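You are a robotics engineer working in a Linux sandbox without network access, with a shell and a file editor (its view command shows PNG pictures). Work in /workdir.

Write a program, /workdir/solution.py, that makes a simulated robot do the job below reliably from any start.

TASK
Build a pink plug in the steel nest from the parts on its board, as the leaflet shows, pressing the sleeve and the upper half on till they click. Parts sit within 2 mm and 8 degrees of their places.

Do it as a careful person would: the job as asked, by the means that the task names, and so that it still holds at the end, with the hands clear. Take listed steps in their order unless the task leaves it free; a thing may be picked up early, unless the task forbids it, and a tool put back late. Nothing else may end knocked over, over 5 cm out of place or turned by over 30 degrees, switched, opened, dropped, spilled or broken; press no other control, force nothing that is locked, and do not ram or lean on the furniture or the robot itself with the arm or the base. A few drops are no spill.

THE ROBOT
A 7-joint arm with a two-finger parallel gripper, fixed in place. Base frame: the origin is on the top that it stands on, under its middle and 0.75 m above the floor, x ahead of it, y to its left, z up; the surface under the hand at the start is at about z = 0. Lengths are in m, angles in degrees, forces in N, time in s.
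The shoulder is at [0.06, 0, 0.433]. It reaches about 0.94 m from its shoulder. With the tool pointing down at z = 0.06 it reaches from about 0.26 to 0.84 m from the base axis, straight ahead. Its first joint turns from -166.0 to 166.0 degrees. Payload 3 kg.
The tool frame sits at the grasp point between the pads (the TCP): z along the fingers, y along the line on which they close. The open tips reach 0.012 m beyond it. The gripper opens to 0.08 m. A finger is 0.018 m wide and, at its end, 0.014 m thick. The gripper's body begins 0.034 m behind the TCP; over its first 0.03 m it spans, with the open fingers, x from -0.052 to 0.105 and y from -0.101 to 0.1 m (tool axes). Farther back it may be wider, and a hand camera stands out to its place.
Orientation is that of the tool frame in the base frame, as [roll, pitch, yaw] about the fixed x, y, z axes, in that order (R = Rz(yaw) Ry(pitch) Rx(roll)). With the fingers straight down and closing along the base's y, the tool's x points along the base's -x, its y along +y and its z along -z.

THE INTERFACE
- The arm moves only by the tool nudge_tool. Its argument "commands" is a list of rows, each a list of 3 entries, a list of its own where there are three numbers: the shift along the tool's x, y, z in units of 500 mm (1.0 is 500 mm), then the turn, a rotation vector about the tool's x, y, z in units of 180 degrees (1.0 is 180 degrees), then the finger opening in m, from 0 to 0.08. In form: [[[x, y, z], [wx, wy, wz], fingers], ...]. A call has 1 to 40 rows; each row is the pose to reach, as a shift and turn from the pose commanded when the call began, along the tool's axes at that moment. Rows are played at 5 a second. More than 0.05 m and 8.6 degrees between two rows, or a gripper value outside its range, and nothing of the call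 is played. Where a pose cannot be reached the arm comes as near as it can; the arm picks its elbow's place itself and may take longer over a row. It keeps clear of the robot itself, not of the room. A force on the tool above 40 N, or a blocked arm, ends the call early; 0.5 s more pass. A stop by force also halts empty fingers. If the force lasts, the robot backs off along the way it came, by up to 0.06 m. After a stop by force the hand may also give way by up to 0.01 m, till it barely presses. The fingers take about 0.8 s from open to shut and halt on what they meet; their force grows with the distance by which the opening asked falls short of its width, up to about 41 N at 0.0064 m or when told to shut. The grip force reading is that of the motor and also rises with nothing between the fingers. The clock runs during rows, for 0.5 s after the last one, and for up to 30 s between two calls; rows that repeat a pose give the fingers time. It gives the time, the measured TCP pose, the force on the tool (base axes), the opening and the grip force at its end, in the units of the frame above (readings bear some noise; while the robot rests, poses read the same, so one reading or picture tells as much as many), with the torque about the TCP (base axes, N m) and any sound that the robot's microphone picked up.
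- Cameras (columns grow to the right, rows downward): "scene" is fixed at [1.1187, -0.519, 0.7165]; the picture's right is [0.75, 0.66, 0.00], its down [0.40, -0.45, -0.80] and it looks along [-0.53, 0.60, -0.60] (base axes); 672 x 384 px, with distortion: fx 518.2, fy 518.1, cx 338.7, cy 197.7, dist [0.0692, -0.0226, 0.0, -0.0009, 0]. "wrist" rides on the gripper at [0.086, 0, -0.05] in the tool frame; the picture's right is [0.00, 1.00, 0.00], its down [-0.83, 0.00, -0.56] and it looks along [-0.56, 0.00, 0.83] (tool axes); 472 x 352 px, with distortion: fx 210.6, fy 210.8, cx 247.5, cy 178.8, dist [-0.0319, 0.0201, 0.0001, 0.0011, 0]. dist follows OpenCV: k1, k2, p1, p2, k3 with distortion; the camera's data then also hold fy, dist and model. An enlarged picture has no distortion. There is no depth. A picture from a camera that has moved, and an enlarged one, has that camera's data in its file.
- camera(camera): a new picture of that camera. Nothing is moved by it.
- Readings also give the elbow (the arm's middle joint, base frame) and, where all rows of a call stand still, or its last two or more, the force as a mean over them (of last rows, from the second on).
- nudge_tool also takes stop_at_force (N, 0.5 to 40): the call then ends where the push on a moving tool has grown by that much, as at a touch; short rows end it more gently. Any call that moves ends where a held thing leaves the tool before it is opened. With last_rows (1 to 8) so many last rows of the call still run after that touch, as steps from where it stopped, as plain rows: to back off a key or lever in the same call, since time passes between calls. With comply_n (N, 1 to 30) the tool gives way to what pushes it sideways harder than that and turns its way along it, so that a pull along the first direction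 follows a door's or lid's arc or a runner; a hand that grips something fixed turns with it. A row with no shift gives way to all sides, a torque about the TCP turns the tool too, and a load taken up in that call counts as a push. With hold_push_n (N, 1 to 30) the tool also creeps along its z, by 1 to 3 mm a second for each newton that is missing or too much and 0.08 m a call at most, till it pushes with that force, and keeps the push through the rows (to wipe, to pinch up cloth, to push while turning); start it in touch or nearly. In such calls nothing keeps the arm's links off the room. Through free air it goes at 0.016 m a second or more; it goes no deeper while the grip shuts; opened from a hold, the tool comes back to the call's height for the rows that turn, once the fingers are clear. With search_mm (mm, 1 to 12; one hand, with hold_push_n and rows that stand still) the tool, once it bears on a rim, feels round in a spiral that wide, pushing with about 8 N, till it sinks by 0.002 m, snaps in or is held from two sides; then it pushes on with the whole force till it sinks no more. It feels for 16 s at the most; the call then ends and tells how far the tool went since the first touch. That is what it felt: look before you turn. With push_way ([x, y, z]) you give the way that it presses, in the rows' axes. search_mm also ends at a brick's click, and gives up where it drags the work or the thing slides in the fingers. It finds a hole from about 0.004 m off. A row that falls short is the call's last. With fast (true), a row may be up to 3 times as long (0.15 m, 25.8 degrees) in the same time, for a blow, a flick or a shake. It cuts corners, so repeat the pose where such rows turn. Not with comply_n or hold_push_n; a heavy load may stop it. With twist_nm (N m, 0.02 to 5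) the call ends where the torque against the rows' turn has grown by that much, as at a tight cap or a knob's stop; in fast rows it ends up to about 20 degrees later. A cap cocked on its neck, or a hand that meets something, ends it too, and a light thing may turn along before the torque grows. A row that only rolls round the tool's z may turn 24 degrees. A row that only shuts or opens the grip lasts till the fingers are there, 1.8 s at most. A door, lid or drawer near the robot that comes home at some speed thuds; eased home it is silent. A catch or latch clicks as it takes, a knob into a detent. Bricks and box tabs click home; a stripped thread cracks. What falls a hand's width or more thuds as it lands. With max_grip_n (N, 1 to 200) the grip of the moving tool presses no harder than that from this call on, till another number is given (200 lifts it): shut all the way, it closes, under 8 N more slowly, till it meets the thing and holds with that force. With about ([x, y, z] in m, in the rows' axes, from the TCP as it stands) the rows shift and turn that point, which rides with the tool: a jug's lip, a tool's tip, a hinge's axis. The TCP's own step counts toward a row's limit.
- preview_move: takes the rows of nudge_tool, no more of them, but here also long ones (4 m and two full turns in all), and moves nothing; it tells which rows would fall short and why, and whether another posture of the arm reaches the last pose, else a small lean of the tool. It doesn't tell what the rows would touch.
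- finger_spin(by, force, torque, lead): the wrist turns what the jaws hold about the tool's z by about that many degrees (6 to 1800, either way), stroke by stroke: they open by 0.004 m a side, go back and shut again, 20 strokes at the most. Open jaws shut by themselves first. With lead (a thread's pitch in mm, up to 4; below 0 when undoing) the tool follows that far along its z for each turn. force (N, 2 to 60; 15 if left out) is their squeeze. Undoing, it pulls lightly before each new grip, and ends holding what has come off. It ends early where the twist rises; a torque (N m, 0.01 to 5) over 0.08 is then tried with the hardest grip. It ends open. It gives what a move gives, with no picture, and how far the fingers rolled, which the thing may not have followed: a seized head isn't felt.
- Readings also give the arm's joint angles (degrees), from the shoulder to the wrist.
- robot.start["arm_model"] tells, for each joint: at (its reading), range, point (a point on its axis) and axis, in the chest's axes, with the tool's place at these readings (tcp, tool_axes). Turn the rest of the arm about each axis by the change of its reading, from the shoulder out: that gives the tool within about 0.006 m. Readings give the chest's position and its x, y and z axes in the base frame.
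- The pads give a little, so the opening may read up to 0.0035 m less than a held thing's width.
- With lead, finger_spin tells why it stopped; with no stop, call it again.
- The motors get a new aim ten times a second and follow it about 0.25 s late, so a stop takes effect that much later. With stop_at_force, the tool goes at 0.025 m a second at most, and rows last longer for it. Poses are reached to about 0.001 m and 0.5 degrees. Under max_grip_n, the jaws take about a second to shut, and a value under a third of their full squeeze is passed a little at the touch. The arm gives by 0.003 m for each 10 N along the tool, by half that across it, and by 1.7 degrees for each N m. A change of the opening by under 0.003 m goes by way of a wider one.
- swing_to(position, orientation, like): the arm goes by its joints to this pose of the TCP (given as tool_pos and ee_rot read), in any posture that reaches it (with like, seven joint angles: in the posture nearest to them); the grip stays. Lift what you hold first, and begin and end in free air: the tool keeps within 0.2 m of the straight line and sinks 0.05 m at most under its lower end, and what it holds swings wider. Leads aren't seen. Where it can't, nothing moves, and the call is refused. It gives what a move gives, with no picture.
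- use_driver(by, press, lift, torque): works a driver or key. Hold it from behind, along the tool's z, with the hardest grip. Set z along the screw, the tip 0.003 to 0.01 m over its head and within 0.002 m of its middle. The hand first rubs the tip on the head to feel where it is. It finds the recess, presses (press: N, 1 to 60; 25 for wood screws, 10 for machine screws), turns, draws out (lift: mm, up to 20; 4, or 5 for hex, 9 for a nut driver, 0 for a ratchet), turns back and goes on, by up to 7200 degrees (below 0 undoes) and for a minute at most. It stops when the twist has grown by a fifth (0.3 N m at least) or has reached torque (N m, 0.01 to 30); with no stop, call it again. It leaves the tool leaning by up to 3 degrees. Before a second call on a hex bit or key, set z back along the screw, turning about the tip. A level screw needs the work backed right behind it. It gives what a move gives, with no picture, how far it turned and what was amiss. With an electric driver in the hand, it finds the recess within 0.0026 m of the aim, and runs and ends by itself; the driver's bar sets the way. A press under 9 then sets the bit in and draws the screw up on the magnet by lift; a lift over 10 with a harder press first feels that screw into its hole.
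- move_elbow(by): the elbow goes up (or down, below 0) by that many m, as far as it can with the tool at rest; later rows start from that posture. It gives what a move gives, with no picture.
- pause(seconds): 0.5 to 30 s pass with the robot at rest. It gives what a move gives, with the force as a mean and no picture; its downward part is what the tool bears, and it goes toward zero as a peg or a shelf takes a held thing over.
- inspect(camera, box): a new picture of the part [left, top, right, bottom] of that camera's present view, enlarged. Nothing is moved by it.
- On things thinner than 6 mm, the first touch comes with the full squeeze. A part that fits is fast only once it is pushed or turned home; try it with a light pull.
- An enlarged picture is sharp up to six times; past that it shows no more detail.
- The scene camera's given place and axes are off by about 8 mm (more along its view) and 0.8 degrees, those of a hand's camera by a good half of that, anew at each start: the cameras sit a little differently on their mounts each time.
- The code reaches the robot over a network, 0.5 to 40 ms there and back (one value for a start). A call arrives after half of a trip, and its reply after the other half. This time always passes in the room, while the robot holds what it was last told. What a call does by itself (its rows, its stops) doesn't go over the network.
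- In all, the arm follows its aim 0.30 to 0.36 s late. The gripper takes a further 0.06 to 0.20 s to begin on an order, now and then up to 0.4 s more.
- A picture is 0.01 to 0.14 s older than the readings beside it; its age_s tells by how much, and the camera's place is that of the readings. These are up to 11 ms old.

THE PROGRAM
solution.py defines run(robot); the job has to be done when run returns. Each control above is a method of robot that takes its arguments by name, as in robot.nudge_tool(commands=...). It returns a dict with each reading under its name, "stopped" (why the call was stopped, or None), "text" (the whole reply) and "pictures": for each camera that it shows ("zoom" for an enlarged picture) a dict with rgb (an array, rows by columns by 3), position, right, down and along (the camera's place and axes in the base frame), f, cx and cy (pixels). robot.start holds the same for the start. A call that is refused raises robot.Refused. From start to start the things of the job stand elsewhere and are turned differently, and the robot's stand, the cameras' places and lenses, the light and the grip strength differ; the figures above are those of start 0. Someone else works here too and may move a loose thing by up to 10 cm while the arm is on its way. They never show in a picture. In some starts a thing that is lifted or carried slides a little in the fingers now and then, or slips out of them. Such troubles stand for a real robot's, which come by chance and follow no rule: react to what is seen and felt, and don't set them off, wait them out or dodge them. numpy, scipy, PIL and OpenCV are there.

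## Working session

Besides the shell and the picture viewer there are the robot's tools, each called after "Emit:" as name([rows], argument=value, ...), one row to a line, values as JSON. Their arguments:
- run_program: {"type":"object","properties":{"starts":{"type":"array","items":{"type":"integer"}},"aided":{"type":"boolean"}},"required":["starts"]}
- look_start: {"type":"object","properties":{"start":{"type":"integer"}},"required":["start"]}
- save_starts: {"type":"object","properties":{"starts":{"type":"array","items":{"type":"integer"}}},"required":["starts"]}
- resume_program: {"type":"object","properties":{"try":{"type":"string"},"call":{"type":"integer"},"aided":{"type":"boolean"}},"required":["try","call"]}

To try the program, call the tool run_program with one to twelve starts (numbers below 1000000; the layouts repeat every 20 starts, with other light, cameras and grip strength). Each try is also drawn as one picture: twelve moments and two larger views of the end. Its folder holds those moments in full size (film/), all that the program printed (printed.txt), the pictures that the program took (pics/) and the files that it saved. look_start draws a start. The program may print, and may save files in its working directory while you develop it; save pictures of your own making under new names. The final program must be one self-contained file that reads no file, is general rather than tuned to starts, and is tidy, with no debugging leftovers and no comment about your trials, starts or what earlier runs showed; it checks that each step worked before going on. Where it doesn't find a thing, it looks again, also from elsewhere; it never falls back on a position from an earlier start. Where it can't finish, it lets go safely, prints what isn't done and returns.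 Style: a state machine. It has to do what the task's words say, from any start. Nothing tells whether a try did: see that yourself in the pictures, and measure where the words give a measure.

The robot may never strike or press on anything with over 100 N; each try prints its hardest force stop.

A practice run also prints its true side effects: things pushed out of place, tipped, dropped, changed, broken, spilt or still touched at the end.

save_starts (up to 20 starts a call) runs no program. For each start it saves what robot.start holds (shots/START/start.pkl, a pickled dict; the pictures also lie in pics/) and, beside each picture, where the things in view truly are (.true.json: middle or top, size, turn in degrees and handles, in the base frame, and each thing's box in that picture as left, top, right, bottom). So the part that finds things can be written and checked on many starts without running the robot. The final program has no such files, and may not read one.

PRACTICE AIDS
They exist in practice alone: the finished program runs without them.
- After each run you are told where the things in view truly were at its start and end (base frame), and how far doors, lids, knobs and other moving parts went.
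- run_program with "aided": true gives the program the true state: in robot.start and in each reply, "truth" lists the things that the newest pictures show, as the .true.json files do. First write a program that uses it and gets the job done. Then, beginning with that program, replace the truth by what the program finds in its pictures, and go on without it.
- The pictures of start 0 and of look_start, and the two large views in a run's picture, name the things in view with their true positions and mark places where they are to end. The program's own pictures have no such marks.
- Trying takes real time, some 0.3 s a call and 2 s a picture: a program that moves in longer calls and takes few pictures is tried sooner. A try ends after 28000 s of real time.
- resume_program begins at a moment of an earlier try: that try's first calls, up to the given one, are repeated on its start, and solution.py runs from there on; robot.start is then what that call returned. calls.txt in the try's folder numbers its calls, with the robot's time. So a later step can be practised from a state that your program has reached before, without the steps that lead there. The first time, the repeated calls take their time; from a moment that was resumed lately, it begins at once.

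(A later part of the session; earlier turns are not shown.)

```bash
cd /workdir && wc -l src/*.py && cat src/f_job.py
```

```text
   157 src/a_geom.py
   113 src/b_models.py
   319 src/c_fit.py
   207 src/d_arm.py
   288 src/e_plan.py
   607 src/f_job.py
    90 src/old_d_arm.py
    13 src/x_board.py
    49 src/x_drop.py
     7 src/x_elbow.py
   189 src/x_exp.py
     6 src/x_look.py
     2 src/x_off.py
    43 src/x_probe.py
    17 src/x_reach.py
     7 src/x_resume.py
    13 src/x_roll.py
    17 src/x_short.py
    37 src/x_sleeve.py
    18 src/x_slip.py
    30 src/x_small.py
    13 src/x_stuck.py
   181 src/x_under.py
    76 src/z_debug.py
  2499 total
# ---------------------------------------------------------------- the job, as a state machine

LOWER_SEAT = flat(0, -1.52, 22.0)
LOOKOUT = pose((440, 0, 380), (0, 25, 0)) @ FLIP     # from here the hand camera overlooks the table
TRAVEL = 42.0       # the hand and its load travel at least this high over the board
GLIMPSED = 0.45     # the share of its edges that a partly covered or shaded thing must show
LEVEL, LOOSE = (2, 2, 0.5, 0.2, 0.2, 3), (1, 1, 1, 2, 2, 2)     # slacks of guesses
STILL, FLUSH, ROCKING = (1, 1, 0.3, 0.3, 0.3, 2), (1, 1, 0, 0, 0, 2), (1, 1, 0.3, 0.5, 3, 2)
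TILES = [np.array(tile) for tile in product((0, -120, 120, -230), (0, -130, 130))]
NO_MATCH = Match(0, None, 0)
MAX_TROUBLES, MAX_GRASPS = 10, 20      # for each part
MAX_SPOTS = 10      # so many spots are examined in one round of a search
MAX_TIME = 1800     # after so many seconds a step that fails is not tried again


class Job:
    """Each state is a method that returns the name of the next state."""

    def __init__(self, robot):
        self.robot, self.arm = robot, Arm(robot)
        self.parts = kit()
        self.lower = self.part = self.parts[0]
        self.nest = self.seat_seen = None
        self.surveyed = False

    # ------------------------------------------------------------ what is known

    def things(self):
        """The shapes on the table, but for the part in work, with their poses."""
        return [(BOARD, self.nest), (NEST, self.nest)] + [(p.shape, p.T) for p in self.parts if p is not self.part]

    def relief(self, margin):
        return Relief(self.nest, self.things(), margin)

    def seat(self):
        return (self.nest @ LOWER_SEAT if self.part is self.lower else self.lower.T) @ self.part.seat

    def near_seat(self, distance, angle):
        return alike(self.seat(), self.part.T, distance, angle)

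    def on_nest(self, T):
        return np.linalg.norm((T - self.nest)[:2, 3]) < 55

    def clicked(self):
        """Tells whether the part has clicked home: so many clicks were heard, less those that popped open again."""
        due = sum(part.clicks for part in self.parts[:self.parts.index(self.part) + 1])
        return self.part.clicks and self.arm.clicks >= due

    def base(self):
        """The shape that the part is lined up with, and its pose."""
        return (NEST, self.nest) if self.part.shape in (LOWER, UPPER) else (LOWER, self.lower.T)

    def hiders(self, view, shape, T):
        """What may stand between the camera and a shape with this pose."""
        near = [(other, P) for other, P in self.things()
                if other is BOARD or (other is not shape or shape is PIN) and np.linalg.norm((P - T)[:2, 3]) < 75]
        if self.part.held is not None:
            near.append((self.part.shape, view.tool(self.arm.M) @ self.part.held))
        return near + self.arm.fingers(view)

    # ------------------------------------------------------------ seeing

    def see(self, view, shape, T, slack, reach=0.0, more_hiders=()):
        """The pose of a thing that lies within reach of T, and its support."""
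        M = self.arm.M
        sighting = Sighting(view, shape, Guess(T, slack), hiders=self.hiders(view, shape, T) + list(more_hiders))
        if reach:
            trials = [turned(T, (0, 0, yaw), shape.middle) for yaw in range(-9, 10, 3)]
            best, = best_of(slide(sighting, M, trials, pose(move(T, shape.middle)), reach, 0.4))
            sighting.guess = Guess(best, slack)
        fit([sighting], Guess(M))
        return sighting.guess.T, sighting.support(M)

    def see_nest(self, T):
        """The pose of the nest, if it lies near T and either way round, and its support."""
        arm = self.arm
        trials = [T @ flat(yaw=yaw + half) for yaw in range(-10, 11, 2) for half in (0, 180)]
        T, = best_of(slide(Sighting(arm.look(T[:3, 3], 110), NEST, None), arm.M, trials, T @ flat(z=14), 50, 1.0))
        sighting = Sighting(arm.look(T[:3, 3], 80), NEST, Guess(T, (5, 5, 3, 0.2, 0.2, 3)))
        fit([sighting], Guess(arm.M), (2, 1, 0.5))
        return sighting.guess.T, sighting.support(arm.M)

    def see_nest_near(self, view, T, heights):
        """The pose of the nest in a close view. Its distance is the least sure, so several are tried."""
        M, hiders, centre = self.arm.M, self.arm.fingers(view), (0, 0, 25)
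        trials = [T @ flat(0, 0, z, yaw) for yaw in (-1.5, 0, 1.5) for z in heights]
        T, = best_of(slide(Sighting(view, NEST, None, hiders=hiders), M, trials, T @ pose(centre), 16, 0.5))
        sight = unit(move(T, centre) - view.camera(M)[:3, 3])
        guesses = [Guess(pose(shift * sight) @ T, (4, 4, 4, 0.3, 0.3, 1)) for shift in range(-4, 5, 2)]
        sightings = [Sighting(view, NEST, guess, hiders=hiders) for guess in guesses]
        for sighting in sightings:
            fit([sighting], Guess(M), (0.5, 0.3, 0.15))
        return max(sightings, key=lambda s: s.support(M)).guess.T

    def see_fingers(self):
        """Makes a first estimate of how the hand camera sits, from where it shows the fingers."""
        arm = self.arm
        pair = Shape([move(F, piece) for F in finger_poses(arm.gap) for piece in FINGER.pieces])
        sighting = Sighting(arm.look(arm.T[:3, 3], 28), pair, Guess(np.eye(4)), True)
        plane = facing_camera(pair.middle)
        trials = [pose(depth * plane[:3, 2]) for depth in range(-18, 19, 3)]
        shift, = best_of(slide(sighting, arm.M, trials, plane, 14, 0.3))
        arm.mount.T = inv(MOUNT) @ inv(shift) @ MOUNT @ arm.M
        fit([sighting], arm.mount, (1.2, 0.8, 0.5, 0.3, 0.15))
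        return sighting

    def see_part(self, radius, reach):
        """Measures anew where the part lies, and tells whether it is there."""
        part = self.part
        view = self.arm.look(move(part.T, part.shape.middle), radius)
        T, support = self.see(view, part.shape, part.T, LEVEL if part.at_home else LOOSE, reach)
        if support > SEEN:
            part.T = T
        return support > SEEN

    def see_held(self, view):
        """Measures anew how the part sits in the fingers, in which it may have slid."""
        arm, part = self.arm, self.part
        self.check_grip()
        hiders = arm.fingers(view) + [(NEST, self.nest)]
        sightings = [Sighting(view, part.shape, Guess(part.held, (0.7, 0.7, 0.7, 2, 2, 2)), True, hiders)]
        middle = move(part.held, part.shape.middle)
        trials = [turned(part.held, (0, lean, 0), part.shape.middle) for lean in range(-24, 25, 6)]
        for T in best_of(slide(sightings[0], arm.M, trials, facing_camera(middle), 7, 0.3), 2):
            sightings.append(Sighting(view, part.shape, Guess(T, (3, 3, 3, 5, 5, 5)), True, hiders))
        for sighting in sightings:
            fit([sighting], Guess(arm.M))
        supports = [s.support(arm.M) + 0.05 * (s is sightings[0]) for s in sightings]
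        if max(supports) < SEEN:
            raise Trouble("it is not seen between the fingers")
        part.held = part.twin_like(sightings[np.argmax(supports)].guess.T, part.held)

    def holds(self):
        return self.part.held is not None and abs(self.arm.gap - self.part.hold.width) < 3

    def check_grip(self):
        if not self.holds():
            raise Trouble("the fingers do not hold it")

    def sits(self):
        """Looks whether the part is on its seat, in doubt from two more sides. If it has to, it must have clicked."""
        part, seat = self.part, self.seat()
        shape, place = self.base()
        for side in (0, -40, 40):
            if side:
                self.look_from(seat[:3, 3], (0, side, 55))
            view = self.arm.look(move(seat, part.shape.middle), 32)
            expected = self.see(view, shape, place, STILL, 3, [(part.shape, seat)])[0] @ inv(place) @ seat
            T, support = self.see(view, part.shape, expected, ROCKING, 2)
            part.T = seat @ inv(expected) @ T
            if support > SEEN and self.near_seat(*part.play):
                return self.clicked() == part.clicks
        return False

    def follow_lower(self):
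        """Measures anew where the lower half lies in the nest, which leaves it some play."""
        view = self.arm.look(self.lower.T[:3, 3], 40)
        nest, nest_support = self.see(view, NEST, self.nest, STILL, 3)
        T, support = self.see(view, LOWER, nest @ LOWER_SEAT, FLUSH, 2)
        if min(nest_support, support) > SEEN:
            shift = self.nest @ inv(nest) @ T @ inv(self.lower.T)
            for part in self.parts:
                part.T = shift @ part.T if part.seated else part.T

    def yellow_things(self):
        return [(TAG, self.nest)] + [(p.shape, p.T) for p in self.parts if p.core and p is not self.part]

    def spots(self, tile):
        """Where on this tile of the table something like the part shows, the likeliest first."""
        arm, part = self.arm, self.part
        view = arm.look(tile[:3, 3], 100)
        if part.core:
            found = yellow_spots(view, arm.M, self.yellow_things(), tile, 80)
        else:
            trials = lying(part.rests, part.shape.middle, tile[:3, 3])
            found = slide(Sighting(view, part.shape, None), arm.M, trials, tile, 75, 0.9)
            found = [(score, pose(move(T, part.shape.middle))) for score, T in found
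                     if score > (0.2 if self.on_nest(T) else 0.28)]
        eye, relief = view.camera(arm.M)[:3, 3], self.relief(0)
        return [relief.landing(eye, T[:3, 3]) for T in best_of(found, 4, 12, 180)]

    def examine(self, spot):
        """Fits the part to pictures of the spot from three sides. Another part in its known place is no match,
        and beside the board, where other things may lie, only a sure one counts."""
        arm, part, views = self.arm, self.part, []
        for offset in ((80, 0, 80), (10, -60, 80), (10, 60, 80)):
            self.look_from(spot, offset)
            views.append(arm.look(spot, 40))
        pivot, reach = part.shape.middle, 20
        if part.core:
            pivot, spot, reach = np.array(part.core), yellow_core(views, arm.M, self.yellow_things(), spot), 8
        match = identify(views, arm.M, part.shape, part.rests, pivot, spot, reach, self.things())
        middle = move(match.T, part.shape.middle)
        known = any(np.linalg.norm(middle - move(T, shape.middle)) < 4 for shape, T in self.things())
        beside = (np.abs(move(inv(self.nest), middle)) > BOARD.corners.max(0))[:2].any()
        return NO_MATCH if known or beside and match.support < SURE else match

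    def comb(self, tiles, offset):
        """The best match of the part on these tiles of the table, each looked at from this offset."""
        best, tried = NO_MATCH, []
        for x, y in tiles:
            tile = self.nest @ flat(x, y, 6)
            self.look_from(tile[:3, 3], offset)
            for spot in self.spots(tile):
                if all(np.linalg.norm(spot - other) > 10 for other in tried):
                    tried.append(spot)
                    best = max(best, self.examine(spot), key=score_of)
                if best.support > SURE or len(tried) == MAX_SPOTS:
                    return best
        return best

    # ------------------------------------------------------------ moving

    def over(self, tool):
        """The pose straight above, at the height for travel."""
        points = hand_points(self.arm.opening)
        if self.part.held is not None:
            points = np.vstack([points, move(self.part.held, self.part.shape.corners)])
        return raised(tool, max(0.0, TRAVEL - move(inv(self.nest) @ tool, points)[:, 2].min()))

    def way_over(self, tool):
        """The waypoints to the place over the pose. The hand turns only upright and near the nest, where it is well
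        clear of the leaflet and of the robot."""
        way = [self.over(self.arm.aim), self.over(tool)]
        if angle_of(inv(way[0]) @ way[1]) > 15:
            xs = np.array([(inv(self.nest) @ T)[0, 3] for T in way])
            backs = [pose(self.nest[:3, 0] * back) for back in np.clip(xs, -TURN_END, TURN_END) - xs]
            way[1:1] = [self.over(back @ flat(*T[:3, 3], yaw_of(T @ FLIP)) @ FLIP) for back, T in zip(backs, way)]
        return way

    def gets_to(self, tool, *onward, spare=1):
        """Tells whether the arm gets down to the pose, with some reach to spare, and on from there."""
        harder = [strained(T, spare) for T in (self.over(tool), raised(tool, -3))]
        return self.arm.reaches(*self.way_over(tool), *harder, tool, *onward)

    def rise(self):
        arm = self.arm
        arm.go(raised(arm.aim, 8), step=4)
        arm.go(self.over(arm.aim))
        arm.untwist()

    def look_from(self, spot, offset):
        """Takes the hand to this offset from the spot, or as near to there as it can and may go."""
        x, y = move(inv(self.nest), spot)[:2] + offset[:2]
        for shift in range(0, 200, 30):
            tool = self.nest @ flat(min(x + shift, 115), np.clip(y, -90, 90), offset[2]) @ FLIP
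            if self.gets_to(tool, spare=2):
                self.arm.go(*self.way_over(tool))
                return self.arm.untwist()

    def straighten(self):
        """Untwists a badly twisted arm, well above the work."""
        if abs(self.arm.joints[4]) > 60:
            self.look_from(self.nest[:3, 3], (0, 0, 110))
            self.arm.unwind()

    def let_go(self):
        self.part.T = self.arm.T @ self.part.held
        self.arm.grip(self.part.hold.width + 6)
        self.part.held = None
        self.rise()

    def press(self, limit):
        """Presses down in steps, till it clicks or the force has reached the limit."""
        arm, clicked = self.arm, self.clicked()
        for _ in range(int(limit / 2.5) + 3):
            if self.clicked() > clicked or arm.force[2] > limit:
                break
            arm.play([raised(arm.aim, -1)] * 3, give=30)

    def tried(self, tool):
        """What a pose of the tool costs for having been used in vain."""
        return 10 * sum(alike(tool, T, 10, 6) for T in self.part.misses)

    def choose_grasp(self):
        """The best grasp within reach, if there is one. Room and reach to spare are given up last."""
        part, seat = self.part, self.seat()
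        for margin, spare in ((1.0, 1), (1.0, 0), (0.3, 0)):
            found, out_of_reach = grasps(part, part.T, seat, self.relief(margin), self.relief(0.5)), []
            for grasp in sorted(found, key=lambda g: g.cost + self.tried(g.tool)):
                if not any(alike(grasp.tool, T, 30, 6) for T in out_of_reach):
                    last = seat @ inv(part.T) @ grasp.tool
                    onward = [self.over(grasp.tool), self.over(last), last] if grasp.direct else []
                    if self.gets_to(grasp.tool, *onward, spare=spare):
                        return grasp
                    out_of_reach.append(grasp.tool)
        return None

    def places(self):
        stands = [other.home for other in self.parts if other.shape is self.part.shape and not other.at_home]
        return places(self.part, stands, self.seat(), self.relief(3.0), self.relief(1.0), self.relief(0.5))

    def touch(self, tool):
        """Brings the shut fingers down on the part."""
        arm = self.arm
        arm.grip(0)
        arm.go(*self.way_over(tool))
        arm.go(raised(tool, 4), step=10)
        arm.feel(raised(tool, -2), 0.6, 3)

    def fits_in(self):
        """Tells whether the part can go on its seat as it is held."""
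        part, seat = self.part, self.seat()
        tool = seat @ inv(part.held)
        return insertable(part.held, part.hold, seat, self.relief(0.5)) and self.arm.reaches(*self.way_over(tool), tool)

    def height(self):
        """How high over its seat the held part is."""
        return (self.arm.T @ self.part.held - self.seat_seen)[2, 3]

    def goes_in(self):
        """Lowers the held part with a light push. Tells whether it has clicked or is deep enough to be let go."""
        arm, part = self.arm, self.part
        arm.feel(raised(arm.aim, -self.height() - 1.5), 0.6, 3)
        self.check_grip()
        if not self.clicked():
            self.press(1.5)
            self.check_grip()
        deep = stand_off(part.held, part.hold, self.seat(), self.relief(0.5)) + part.slop
        return self.clicked() or self.height() < deep

    def onward(self):
        """The state to go on with. A part in the fingers gets a second try and a new grip by turns."""
        if self.part.held is None:
            return "approach"
        return "carry" if self.part.troubles % 2 else "set_down"

    # ------------------------------------------------------------ states

    def survey(self):
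        """Looks for the board from high up, in one direction after the other, and for the nest on it."""
        arm = self.arm
        arm.go(raised(arm.aim, max(0, 305 - arm.aim[2, 3])), give=0)
        ahead = np.clip(bearing(arm.aim), -55, 55)
        for direction in (ahead, 0, 55, -55):
            arm.go(flat(yaw=direction) @ LOOKOUT, give=0)
            view = View(self.robot.camera(camera="wrist")["pictures"]["wrist"])
            for board in best_of(board_candidates(view), 3, 60, 180):
                board, support = self.see_nest(board)
                above = board @ flat(0, 0, 296, 180 * (not -90 < heading(board @ FLIP) < 90)) @ FLIP
                if support > GLIMPSED and arm.reaches(above):
                    arm.go(above, give=0)
                    nest, support = self.see_nest(board)
                    if support > SEEN:
                        self.place_nest(nest)
                        return "calibrate"
        raise Trouble("the nest is not seen")

    def place_nest(self, T):
        old, self.nest = self.nest, T
        for part in self.parts:
            part.T = T @ (part.home if old is None else inv(old) @ part.T)

    def calibrate(self):
        """Finds out how the hand camera sits, from its pictures of the fingers and of the nest from three sides."""
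        arm = self.arm
        if self.part.held is None:
            arm.opening = 30.0
        nest = Guess(self.nest, (5, 5, 8, 0.2, 0.2, 3))
        above = flat(20, 0, 80) @ FLIP
        arm.go(nest.T @ above, give=0)
        sightings = [self.see_fingers()]
        for yaw in (0, -90, 90):
            tool = nest.T @ flat(yaw=yaw) @ above
            if yaw and not arm.reaches(tool):
                continue
            if yaw:
                arm.go(tool)
            view = arm.look(move(nest.T, (0, 0, 25)), 40)
            T = self.see_nest_near(view, nest.T, [0] if yaw else range(-18, 19, 3))
            nest.T = nest.T if yaw else T
            camera = view.given @ arm.M
            view.jitter.T = inv(camera) @ nest.T @ inv(T) @ camera
            sightings.append(Sighting(view, NEST, nest, hiders=arm.fingers(view)))
            nest.prior = flat(*nest.T[:3, 3], yaw_of(nest.T))
            fit(sightings, arm.mount, (0.5, 0.3, 0.15), jitter=True)
        if min(s.support(arm.M) for s in sightings[1:]) < GLIMPSED:
            raise Trouble("the nest is not where it was seen")
        self.place_nest(nest.T)
        self.surveyed = True
        return self.onward()

    def approach(self):
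        """Goes over the part and looks whether it is there."""
        self.straighten()
        grasp = self.part.at_home and self.choose_grasp()
        if not grasp:
            return "search"
        self.arm.opening = grasp.opening
        self.arm.go(*self.way_over(grasp.tool))
        return "grasp" if self.see_part(32, 8) else "search"

    def search(self):
        """Looks for the part where it was last, then all over the board and beside it, then from another side."""
        arm, part = self.arm, self.part
        arm.opening = 80.0
        self.look_from(self.nest[:3, 3], (60, 0, 150))
        nest, support = self.see(arm.look(self.nest[:3, 3], 70), NEST, self.nest, FLUSH, 6)
        self.surveyed = support > GLIMPSED
        if not self.surveyed:
            raise Trouble("the nest is not where it was seen")
        self.place_nest(nest)
        last = move(inv(self.nest) @ part.T, part.shape.middle)[:2]
        for offset in ((30, 0, 190), (110, 70, 190)):
            best = self.comb([last] + sorted(TILES, key=lambda tile: np.linalg.norm(tile - last)), offset)
            if best.support > 0.5:
                part.T, part.at_home = part.twin_like(best.T, part.T), False
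                if self.near_seat(3.5, 6) and not part.pushed:
                    return "push_home"
                return "grasp" if self.on_nest(part.T) else "review"
        raise Trouble("it is not found")

    def review(self):
        """Looks whether the parts put in before are still in place, and goes back to the first that is not."""
        last = self.part
        for part in self.parts[:self.parts.index(last)]:
            self.part = part
            self.look_from(self.seat()[:3, 3], (0, 0, 45))
            part.seated = self.sits()
            if not part.seated:
                raise Trouble("it is no longer in its place")
        self.part = last
        return "approach" if last.at_home else "grasp"

    def grasp(self):
        arm, part = self.arm, self.part
        part.grasps += 1
        if part.grasps > MAX_GRASPS:
            return "give_up"
        grasp = self.choose_grasp()
        if not grasp or abs(part.T[2, 1]) > 0.8 or len(part.misses) % 4 == 3:
            return "drag"
        held = inv(grasp.tool) @ part.T
        part.misses += (grasp.tool,)
        arm.opening = grasp.opening
        arm.go(*self.way_over(grasp.tool))
        arm.go(raised(grasp.tool, 10), step=10)
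        if not self.see_part(26, 3) and part.at_home:
            raise Trouble("it is no longer there")
        tool = part.T @ inv(held)
        arm.go(raised(tool, 9), step=4)
        arm.feel(tool, 1.0, 3)
        if (arm.T - tool)[2, 3] > (2.5 if grasp.direct else 3.5):
            raise Trouble("a finger met something")
        if grasp.direct:
            arm.settle(tool, (0.7, 0.7, 0.35))
        arm.grip(0, max_grip_n=part.grip)
        part.held, part.hold = inv(arm.T) @ part.T, grasp.hold
        part.held[1, 3] -= move(part.held, grasp.hold.centre)[1]
        part.at_home = part.pushed = False
        self.check_grip()
        part.misses = ()
        if self.clicked():
            if self.near_seat(5, 25):
                self.let_go()
                return "check"
            arm.clicks -= 1
        self.rise()
        return "carry"

    def drag(self):
        """Pulls a part that cannot be gripped where it lies to a more open place, or over if it stands on end."""
        arm, part = self.arm, self.part
        found = drags(part, self.seat(), self.relief(1.0), self.relief(0))
        for _, start, end in sorted(found, key=lambda f: f[0] + self.tried(f[2])):
            if self.gets_to(start, end, spare=0):
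                part.misses += (end,)
                self.touch(start)
                self.press(3)
                arm.go(end @ inv(start) @ arm.aim, step=2)
                part.T, part.pushed = end @ inv(start) @ part.T, False
                self.rise()
                return "search"
        raise Trouble("the hand cannot get at it")

    def carry(self):
        """Takes the part over its seat, if it is held so that it can go in."""
        arm, part, seat = self.arm, self.part, self.seat()
        self.see_held(arm.look(move(arm.T @ part.held, part.shape.middle), 26))
        if not self.fits_in():
            return "set_down"
        arm.go(*self.way_over(seat @ inv(part.held)))
        self.check_grip()
        shape, place = self.base()
        view = arm.look(move(place, (0, 0, shape.corners[:, 2].max())), 40)
        found, support = self.see(view, shape, place, LEVEL, 5)
        if support < GLIMPSED:
            self.surveyed = self.see(view, NEST, self.nest, LEVEL, 5)[1] > GLIMPSED
            raise Trouble("its seat is not seen")
        self.seat_seen = found @ inv(place) @ seat
        return "align"

    def set_down(self):
        """Lays the part on its stand or on the board, so that it can be taken anew."""
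        arm, part = self.arm, self.part
        for tool, anew in self.places():
            if any(self.gets_to(T) for T in anew) and self.gets_to(tool):
                arm.go(*self.way_over(tool))
                self.check_grip()
                arm.go(raised(tool, 8), step=10)
                arm.feel(raised(tool, -0.7), 0.6, 3)
                self.let_go()
                return "search"
        raise Trouble("there is no place to lay it")

    def align(self):
        """Lines the part up over its seat, by pictures that show both."""
        arm, part = self.arm, self.part
        shape, place = self.base()
        seat_on_base, planned = inv(place) @ self.seat(), part.held
        arm.go(raised(self.seat_seen, part.lift) @ inv(part.held), step=6)
        for _ in range(5):
            view = arm.look(move(arm.T @ part.held, part.shape.middle) - (0, 0, part.lift / 2), 26 + part.lift / 3)
            self.see_held(view)
            if angle_of(inv(planned) @ part.held) > 3 and not self.fits_in():
                return "set_down"
            found, support = self.see(view, shape, self.seat_seen @ inv(seat_on_base), (1, 1, 0.2, 0, 0, 1))
            if support < GLIMPSED:
                raise Trouble("its seat is not seen")
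            self.seat_seen = found @ seat_on_base
            step = inv(view.tool(arm.M)) @ raised(self.seat_seen, part.lift) @ inv(part.held)
            if (np.abs(step[:3, 3]) < part.slack).all() and angle_of(step) < 0.8:
                break
            arm.settle(arm.T @ step, part.slack)
        return "insert"

    def insert(self):
        """Puts the part in. Where it bears on an edge, it is lifted a little and tried again next to there.
        The sleeve clicks only one way up, and its looks do not tell which that is once it has tumbled."""
        arm, part = self.arm, self.part
        lowest, tries = np.inf, []
        while not self.goes_in():
            if self.height() < lowest - 1:
                lowest = self.height()
                tries = [arm.T @ part.held @ change @ inv(part.held) for change in part.tries]
            if not tries and part.shape is SLEEVE and part.troubles and lowest < 1.5:
                part.take_next_side()
                raise Trouble("it does not click this way up")
            if not tries:
                raise Trouble("it does not go in")
            arm.go(raised(arm.aim, 3.5), step=3)
            arm.settle(raised(tries.pop(0), 3), part.slack)
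        self.let_go()
        return "push_home" if part.shape is UPPER else "check"

    def push_home(self):
        """Presses on the part with the shut fingers."""
        arm, part = self.arm, self.part
        self.touch(on_top(part, part.shape.middle, yaw_of(arm.aim @ FLIP)))
        self.press(min(10, part.force) if self.clicked() else part.force)
        part.pushed = True
        self.rise()
        arm.grip(36)
        return "check"

    def check(self):
        """Makes sure that the part sits in its place, and goes on to the next."""
        part = self.part
        part.seated = self.sits()
        if not part.seated:
            raise Trouble("it does not sit in its place")
        self.part = next((other for other in self.parts if not other.seated), part)
        if self.part.seated:
            return "leave"
        self.follow_lower()
        return "review" if part.troubles and self.part.at_home else "approach"

    def recover(self):
        """Rises clear after a step that failed, and goes on from what the fingers hold."""
        arm, part = self.arm, self.part
        part.troubles += 1
        if part.troubles > MAX_TROUBLES or arm.time > MAX_TIME:
            return "give_up"
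        if self.nest is None:
            return "survey"
        if part.held is not None and not self.holds():
            part.T, part.held = pose(((part.T + arm.T) / 2)[:3, 3]), None
            arm.opening = min(80.0, arm.gap + 6)
        self.rise()
        self.straighten()
        return self.onward() if self.surveyed else "survey"

    def give_up(self):
        """Tells what is not done, and lays down what the fingers hold."""
        arm = self.arm
        print("Not in place:", ", ".join(part.name for part in self.parts if not part.seated))
        if self.holds():
            free = (tool for tool, _ in self.places() if self.gets_to(tool))
            arm.go(*self.way_over(next(free, arm.aim)))
            arm.feel(raised(arm.aim, -TRAVEL - BOARD_THICK - 2), 1.5, 3)
            self.let_go()
        return "leave"

    def leave(self):
        self.arm.go(raised(self.arm.aim, 80), give=0)
        return None


def run(robot):
    job = Job(robot)
    state = "survey"
    while state:
        try:
            state = getattr(job, state)()
        except (Trouble, robot.Refused) as trouble:
            print(f"{job.part.name}, {state}: {trouble}")
            state = None if state in ("give_up", "leave") else "recover"
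```

```bash
cd /workdir && cat src/d_arm.py
```

```text
# ---------------------------------------------------------------- the arm and its hand camera

GIVE = 8    # near the work the tool yields to pushes of over so many newtons


class Trouble(Exception):
    """A step did not work."""


def bearing(T):
    return np.degrees(np.arctan2(T[1, 3], T[0, 3]))


def heading(T):
    """The hand's yaw against the direction from the robot to it, within the range that the wrist has."""
    return (yaw_of(T @ FLIP) - bearing(T) + 150) % 360 - 150


def between(start, ends, step):
    """Poses on the straight ways through the ends, near enough to each other to be rows."""
    poses = []
    for start, end in zip([start, *ends], ends):
        shift, turn = end[:3, 3] - start[:3, 3], rotvec_of(end @ inv(start))
        count = int(np.ceil(max(np.linalg.norm(shift) / step, np.linalg.norm(turn) / 8, 1)))
        poses += [pose(s * shift) @ turned(start, s * turn) for s in np.arange(1, count + 1) / count]
    return poses


def route(start, targets):
    """The targets, with a waypoint added where the wrist has to turn the long way round."""
    poses = [start]
    for end in targets:
        turn = heading(end) - heading(poses[-1])
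        if abs(turn) > 120 and angle_of(end @ inv(poses[-1])) > 10:
            poses.append(pose((end - poses[-1])[:3, 3] / 2) @ turned(poses[-1], (0, 0, turn / 2)))
        poses.append(end)
    return poses[1:]


def strained(tool, amount):
    """The pose nearer to the robot and leaning more, so that it is harder to reach."""
    inward = -8 * amount * unit(tool[:3, 3] * (1, 1, 0))
    return pose(inward) @ turned(tool, 12 * amount * np.cross((0, 0, -1), tool[:3, 2]))


def plain_posture(tool, bend=0):
    """Roughly the joint angles for a pose, with the elbow up and the forearm untwisted."""
    return [bearing(tool), 30, 0, 150, 0, bend, -heading(tool)]


class Joints:
    """The arm's model. It tells whether elbow and wrist bend far enough for a pose, with the elbow up and the wrist
    not turned over; a preview also counts on postures that the arm does not get into."""

    def __init__(self, start):
        model = {name: np.array(values, float) for name, values in start["arm_model"].items()}
        self.chest = framed(*np.array(start["chest axes"])[::2], 1000 * np.array(start["chest position"]))
        self.tool = framed(*model["tool_axes"][::2], 1000 * model["tcp"])
        self.at, self.points, self.axes = model["at"], 1000 * model["point"], model["axis"]
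        self.range = np.outer((360, 360, 10, 360, 88, 360, 360), (-1.0, 1.0))
        self.range[3], self.range[5] = model["range"][3] + (0, 2), model["range"][5]

    def tool_at(self, angles):
        T = self.chest
        turns = Rotation.from_rotvec(self.axes * (angles - self.at)[:, None], degrees=True).as_matrix()
        for point, turn in zip(self.points, turns):
            T = T @ np.block([[turn, (point - turn @ point)[:, None]], [0, 0, 0, 1]])
        return T @ self.tool

    def reach(self, tool):
        def miss(angles):
            step = inv(tool) @ self.tool_at(angles)
            return np.r_[step[:3, 3], 3 * rotvec_of(step)]
        starts = [plain_posture(tool, bend) for bend in (-15, 15)]
        return any(least_squares(miss, q, bounds=self.range.T, method="dogbox", max_nfev=20).cost < 1 for q in starts)


class Arm:
    """Moves the tool to poses in the base frame and takes enlarged pictures with the hand camera."""

    def __init__(self, robot):
        self.robot, self.model = robot, Joints(robot.start)
        self.lens = View(robot.start["pictures"]["wrist"])
        self.mount = Guess(np.eye(4), (5, 5, 8, 0.6, 0.6, 0.6))
        self.opening = 80.0
        self.offsets = []
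        self.clicks = 0
        self.read(robot.start)
        self.aim, self.doubt = self.T, 0.1

    def read(self, reply):
        self.reading = pose(1000 * np.array(reply["tool_pos"]))
        self.reading[:3, :3] = Rotation.from_euler("xyz", reply["ee_rot"], degrees=True).as_matrix()
        self.gap = 1000 * reply["finger_gap"]
        self.force = np.array(reply.get("mean force", reply["ft_force"]))
        self.joints, self.time = reply["joint angles"], reply["t"]
        self.short = any(name.startswith("out of reach") for name in reply)
        for sound in re.findall("snap|click|pop", str(reply.get("heard"))):
            self.clicks = max(0, self.clicks - 1) if sound == "pop" else self.clicks + 1

    @property
    def T(self):
        """The tool's pose, in the frame that the hand camera's places are given in."""
        return pose(np.mean(self.offsets[-12:], 0) if self.offsets else (0, 0, 0)) @ self.reading

    @property
    def M(self):
        """How the hand camera sits on its mount."""
        return self.mount.T

    def rows(self, poses):
        steps = [inv(self.aim) @ T for T in poses]
        return [[list(T[:3, 3] / 500), list(rotvec_of(T) / 180), self.opening / 1000] for T in steps]

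    def reaches(self, *targets):
        """Tells whether the arm can go through the targets. A turn may go on past 180 degrees from row to row."""
        if not all(self.model.reach(T) for T in targets[::-1]):
            return False
        rows = self.rows(route(self.aim, targets))
        for before, row in zip(rows, rows[1:]):
            other_way = list(row[1] - 2 * unit(np.array(row[1])))
            row[1] = min(row[1], other_way, key=lambda turn: np.linalg.norm(np.subtract(turn, before[1])))
        return not self.robot.preview_move(commands=rows).get("would fall short")

    def play(self, poses, give=GIVE, **options):
        """Plays rows and tells why they were stopped, if they were. With give, the tool yields to a harder push.
        The arm lands within a millimetre of its aim, so the aim is filtered from the readings."""
        if give:
            options["comply_n"] = give
        way = inv(self.aim) @ poses[-1]
        reply = self.robot.nudge_tool(commands=self.rows(poses), **options)
        self.read(reply)
        self.aim = poses[-1].copy()
        self.doubt += 1e-4 * (way[:3, 3] @ way[:3, 3] + angle_of(way) ** 2) + 0.003
        miss, stopped = inv(self.aim) @ self.T, reply["stopped"] or ""
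        if stopped or self.short:
            self.aim, self.doubt = self.T, 0.3
        elif np.linalg.norm(self.force) < 1.5:
            if np.linalg.norm(miss[:3, 3]) > (3 if give else 9):
                self.aim, self.doubt = self.T, 10.0
            else:
                gain = self.doubt / (self.doubt + (0.1 if give else 3.0))
                self.aim = self.aim @ pose(gain * miss[:3, 3], gain * rotvec_of(miss))
                self.doubt *= 1 - gain
        if "left the tool" in stopped and not self.opening:
            raise Trouble("it has slipped out of the fingers")
        return stopped

    def go(self, *targets, step=30.0, give=GIVE):
        """Moves through free air. Where its joints or its own body hold the arm up, it goes on in short rows,
        and at last without give, as it then keeps clear of itself."""
        way, halts = between(self.aim, route(self.aim, targets), step), 0
        while way:
            rows = way[:38]
            stopped = self.play(rows + rows[-1:] * 2, give if halts < 3 else 0)
            misses = [np.linalg.norm((T - self.T)[:3, 3]) + angle_of(inv(T) @ self.T) for T in rows]
            if halts < 5 and (re.search("robot's body|left the tool", stopped) if stopped else self.short):
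                way = between(self.aim, way[min(np.argmin(misses) + 1, len(way) - 1):], 7)
                halts += 3 if "body" in stopped else 1
            elif stopped or misses[-1] > 14:
                raise Trouble(stopped or "the arm fell short")
            else:
                way = way[38:]

    def feel(self, target, step, force):
        """Moves toward the target till the tool meets something."""
        self.play(between(self.aim, [target], step) + [target] * 2, stop_at_force=force)

    def settle(self, target, slack):
        """Comes down on the target again and again, till the tool rests within the slack along its own axes."""
        for attempt in range(10):
            hop = pose(move(flat(yaw=137 * attempt), (0.8, 0, 4)))
            way = [hop @ target, raised(target, 2), target] if attempt else [target, target]
            self.play(between(self.aim, way, 10) + [target])
            if (np.abs(inv(target) @ self.T)[:3, 3] < slack).all():
                break

    def untwist(self):
        """Lifts the elbow back over the hand if the forearm is twisted, as the wrist then runs into its ends."""
        if abs(self.joints[4]) > 25:
            self.read(self.robot.move_elbow(by=0.2))

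    def unwind(self):
        """Swings the arm back into its plain posture. With the forearm twisted, the wrist cannot bend far."""
        orientation = Rotation.from_matrix(self.reading[:3, :3]).as_euler("xyz", degrees=True)
        self.read(self.robot.swing_to(position=list(self.reading[:3, 3] / 1000), orientation=list(orientation),
                                      like=plain_posture(self.reading)))
        self.aim, self.doubt = self.T, 10.0

    def grip(self, opening, **options):
        self.opening = float(opening)
        self.play([self.aim] * 3, **options)

    def look(self, point, radius):
        """An enlarged picture of the ball with this radius round the point."""
        seen = move(inv(self.T @ MOUNT @ self.M), point)
        size = self.lens.size
        half = size / 2 * np.clip(2 * radius * self.lens.focal[0] / max(seen[2], 1) / size[1], 1 / 6, 0.98)
        middle = np.clip(self.lens.pixels(seen), half, size - half)
        box = [int(round(v)) for v in (*(middle - half), *(middle + half))]
        view = View(self.robot.inspect(camera="wrist", box=box)["pictures"]["zoom"])
        self.offsets.append((view.given @ inv(MOUNT))[:3, 3] - self.reading[:3, 3])
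        return view

    def fingers(self, view):
        """The fingers as hiders in a view."""
        return [(FINGER, view.tool(self.M) @ F) for F in finger_poses(self.gap)]
```

```bash
cd /workdir && ls runs/054* | head -30; ls runs | tail -15; grep -n -i "blocked" runs/054_start302/log.txt | head; cat src/z_debug.py
```

```text
runs/054_start302:
calls.txt
film
film.png
log.txt
o001_low.jpg
o002_low.jpg
o003_low.jpg
o004_low.jpg
o005_held.jpg
o006_nest.jpg
o007_held.jpg
o008_nest.jpg
o009_held.jpg
o010_nest.jpg
o011_held.jpg
o012_nest.jpg
o013_nest.jpg
o014_low.jpg
o015_nest.jpg
o016_low.jpg
o017_nest.jpg
o018_low.jpg
o019_pin.jpg
o020_pin.jpg
o021_held.jpg
o022_low.jpg
o023_held.jpg
o024_low.jpg
o025_held.jpg
053_start0
053_start11
053_start12
054_start302
054_start303
054_start305
054_start308
054_start310
054_start311
054_start312
054_start313
054_start314
054_start319
054_start331
054_start332
14:      call 31 39.2 F [0.1, 0.1, 0.5] z 0.0383 gap 0.0368 None stopped in row 6: the arm was blocked (arm near the robot's 
147:      call 171 207.3 F [-1.5, -0.3, -0.5] z 0.0387 gap 0.0369 None stopped in row 5: the arm was blocked (arm near the robot's 
# ---- development harness (not part of the final program)
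import pickle, builtins, time, traceback
LOG=open('log.txt','w')
def log(*a): builtins.print(*a,file=LOG,flush=True)
def print(*a): log('!!',*a); builtins.print(*a)
np.set_printoptions(suppress=True,linewidth=200)
def show(T): return np.round(np.r_[T[:3,3],rotvec_of(T)],2)
NAMES=('lower plug half','terminal pin','cord sleeve','upper plug half','steel plug nest','plug work board')
NAME={id(LOWER):'low',id(UPPER):'up',id(PIN):'pin',id(SLEEVE):'slv',id(NEST):'nest'}
class Spy:
    def __init__(s,r): s.r=r; s.start=r.start; s.Refused=r.Refused; s.n=0; s.known={}; s.t=0; s.last=r.start
    def __getattr__(s,name):
        def f(**k):
            rep=getattr(s.r,name)(**k); s.n+=1; s.t=rep.get('t',s.t); s.truth=rep.get('truth',getattr(s,'truth',None))
            if name=='move_elbow': log('      ELBOW',np.round(s.last['joint angles']),np.round(rep['joint angles']),(np.array(rep['tool_pos'])-s.last['tool_pos'])*1000); s.last=rep
            if name=='swing_to': log('      SWING',np.round(s.last['joint angles']),np.round(rep['joint angles']),(np.array(rep['tool_pos'])-s.last['tool_pos'])*1000); s.last=rep
            if name=='nudge_tool':
                s.last=rep
                if rep.get('stopped') or rep.get('heard') or np.linalg.norm(rep['ft_force'])>2.6:
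                    log('      call',s.n,s.t,'F',rep.get('mean force',rep['ft_force']),'z',rep['tool_pos'][2],'gap',rep['finger_gap'],rep.get('heard'),(rep.get('stopped') or '')[:60])
                for a,b in rep.items():
                    if 'out of reach' in a: log('      SHORT call',s.n,str(b)[:120],rep['tool_pos'],rep['joint angles'])
            if name=='preview_move' and rep.get('would fall short'): log('      preview',str(rep['would fall short'])[:110])
            return rep
        return f
N=[0]
def overlay(name,s,mount,scale=1.5):
    v=s.view
    im=cv2.resize((v.rgb[:,:,::-1]*255).astype(np.uint8),None,fx=scale,fy=scale,interpolation=cv2.INTER_CUBIC)
    s.select(mount)
    if len(s.point)>=5:
        uv=v.pixels(move(s.frame(mount)@s.guess.T,s.point)); off,w,_,_=s.measure(mount,0.15)
        for p,k in zip(uv,w): cv2.circle(im,tuple(((p+0.5)*scale*16-8).astype(int)),14,(0,255,0) if k>0.15 else (255,0,0),-1,cv2.LINE_AA,4)
    N[0]+=1; cv2.putText(im,f'{N[0]} {name}',(5,25),0,0.8,(0,0,255),2); cv2.imwrite(f'o{N[0]:03d}_{name}.jpg',im); return N[0]
JOB=[None]
def wrap(cls,name,after=None,before=None):
    f=getattr(cls,name)
    def g(s,*a,**k):
        if before: before(s,*a,**k)
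        r=f(s,*a,**k)
        if after: after(s,r,*a,**k)
        return r
    setattr(cls,name,g)
def after_see(j,r,view,shape,T,*a,**k):
    n=overlay(NAME[id(shape)],Sighting(view,shape,Guess(r[0]),hiders=j.hiders(view,shape,T)),j.arm.M)
    log('    see',n,NAME[id(shape)],show(inv(j.nest)@r[0]),round(r[1],2))
def after_held(j,r,view):
    s=Sighting(view,j.part.shape,Guess(j.part.held),True,j.arm.fingers(view)); n=overlay('held',s,j.arm.M)
    log('    held',n,show(inv(j._h)@j.part.held),round(s.support(j.arm.M),2),'bite',round(bite_of(j.part.held,j.part.hold),2),'gap',round(j.arm.gap,1),
        'vs seat',show(inv(j.seat_seen)@view.tool(j.arm.M)@j.part.held) if j.state=='align' else '')
wrap(Job,'see',after_see)
wrap(Job,'see_nest',lambda j,r,T:log('    nest?',show(T),show(r[0]),round(r[1],2)))
wrap(Job,'see_held',after_held,lambda j,v:setattr(j,'_h',j.part.held.copy()))
wrap(Job,'choose_grasp',lambda j,g:log('    no grasp') if g is None else log('    grasp',round(g.cost,1),'axis',np.round(g.hold.axis,1),g.hold.width,'direct',g.direct,'open',g.opening,show(inv(j.nest)@g.tool@FLIP)))
wrap(Job,'let_go',None,lambda j:log('    let go at',show(inv(j.nest)@j.arm.T@j.part.held),'vs seat',None if j.seat_seen is None else show(inv(j.seat_seen)@j.arm.T@j.part.held),j.arm.force,j.arm.clicks))
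wrap(Arm,'settle',lambda a,r,T,sl:log('    settle',a.robot.n-a._n,(inv(T)@a.T)[:3,3].round(2)),lambda a,*x:setattr(a,'_n',a.robot.n))
wrap(Job,'calibrate',lambda j,r:log('    mount',show(j.arm.M),'nest',show(j.nest)))
def after_examine(j,r,spot):
    if r.T is None: return log('    examine: known part')
    log('    examine',move(inv(j.nest),spot).round(),'->',show(inv(j.nest)@r.T),'tilt',round(tilt_of(r.T@inv(j.part.home))),round(r.score),round(r.support,2))
wrap(Job,'examine',after_examine)
def before_state(name):
    def f(j):
        j.state=name; JOB[0]=j
        log(f'{name} [{j.part.name}] call {j.robot.n} t {j.robot.t} cpu {time.process_time():.0f}',np.round(j.robot.last['joint angles']).astype(int))
    return f
for _n in 'survey calibrate approach search review grasp drag carry set_down align insert push_home check recover give_up leave'.split():
    wrap(Job,_n,None,before_state(_n))
_run=run
EXTRA=[]
def run(robot):
    _run(Spy(robot))
    for f in EXTRA: f(JOB[0])
wrap(Job,'follow_lower',lambda j,r:log('    follow',show(inv(j.nest)@j.lower.T)))
wrap(Job,'goes_in',lambda j,r:log('    goes_in',r,'h',round(j.height(),2),'pred',round(stand_off(j.part.held,j.part.hold,j.seat(),j.relief(0.5)),2),round(stand_off(j.part.held,j.part.hold,j.seat(),j.relief(0)),2),show(inv(j.seat_seen)@j.arm.T@j.part.held),j.arm.force,j.arm.clicks))
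wrap(Job,'touch',lambda j,r,T:log('    touch',show(inv(j.nest)@T@FLIP),'at',show(inv(j.nest)@j.arm.T@FLIP),j.arm.force))
```

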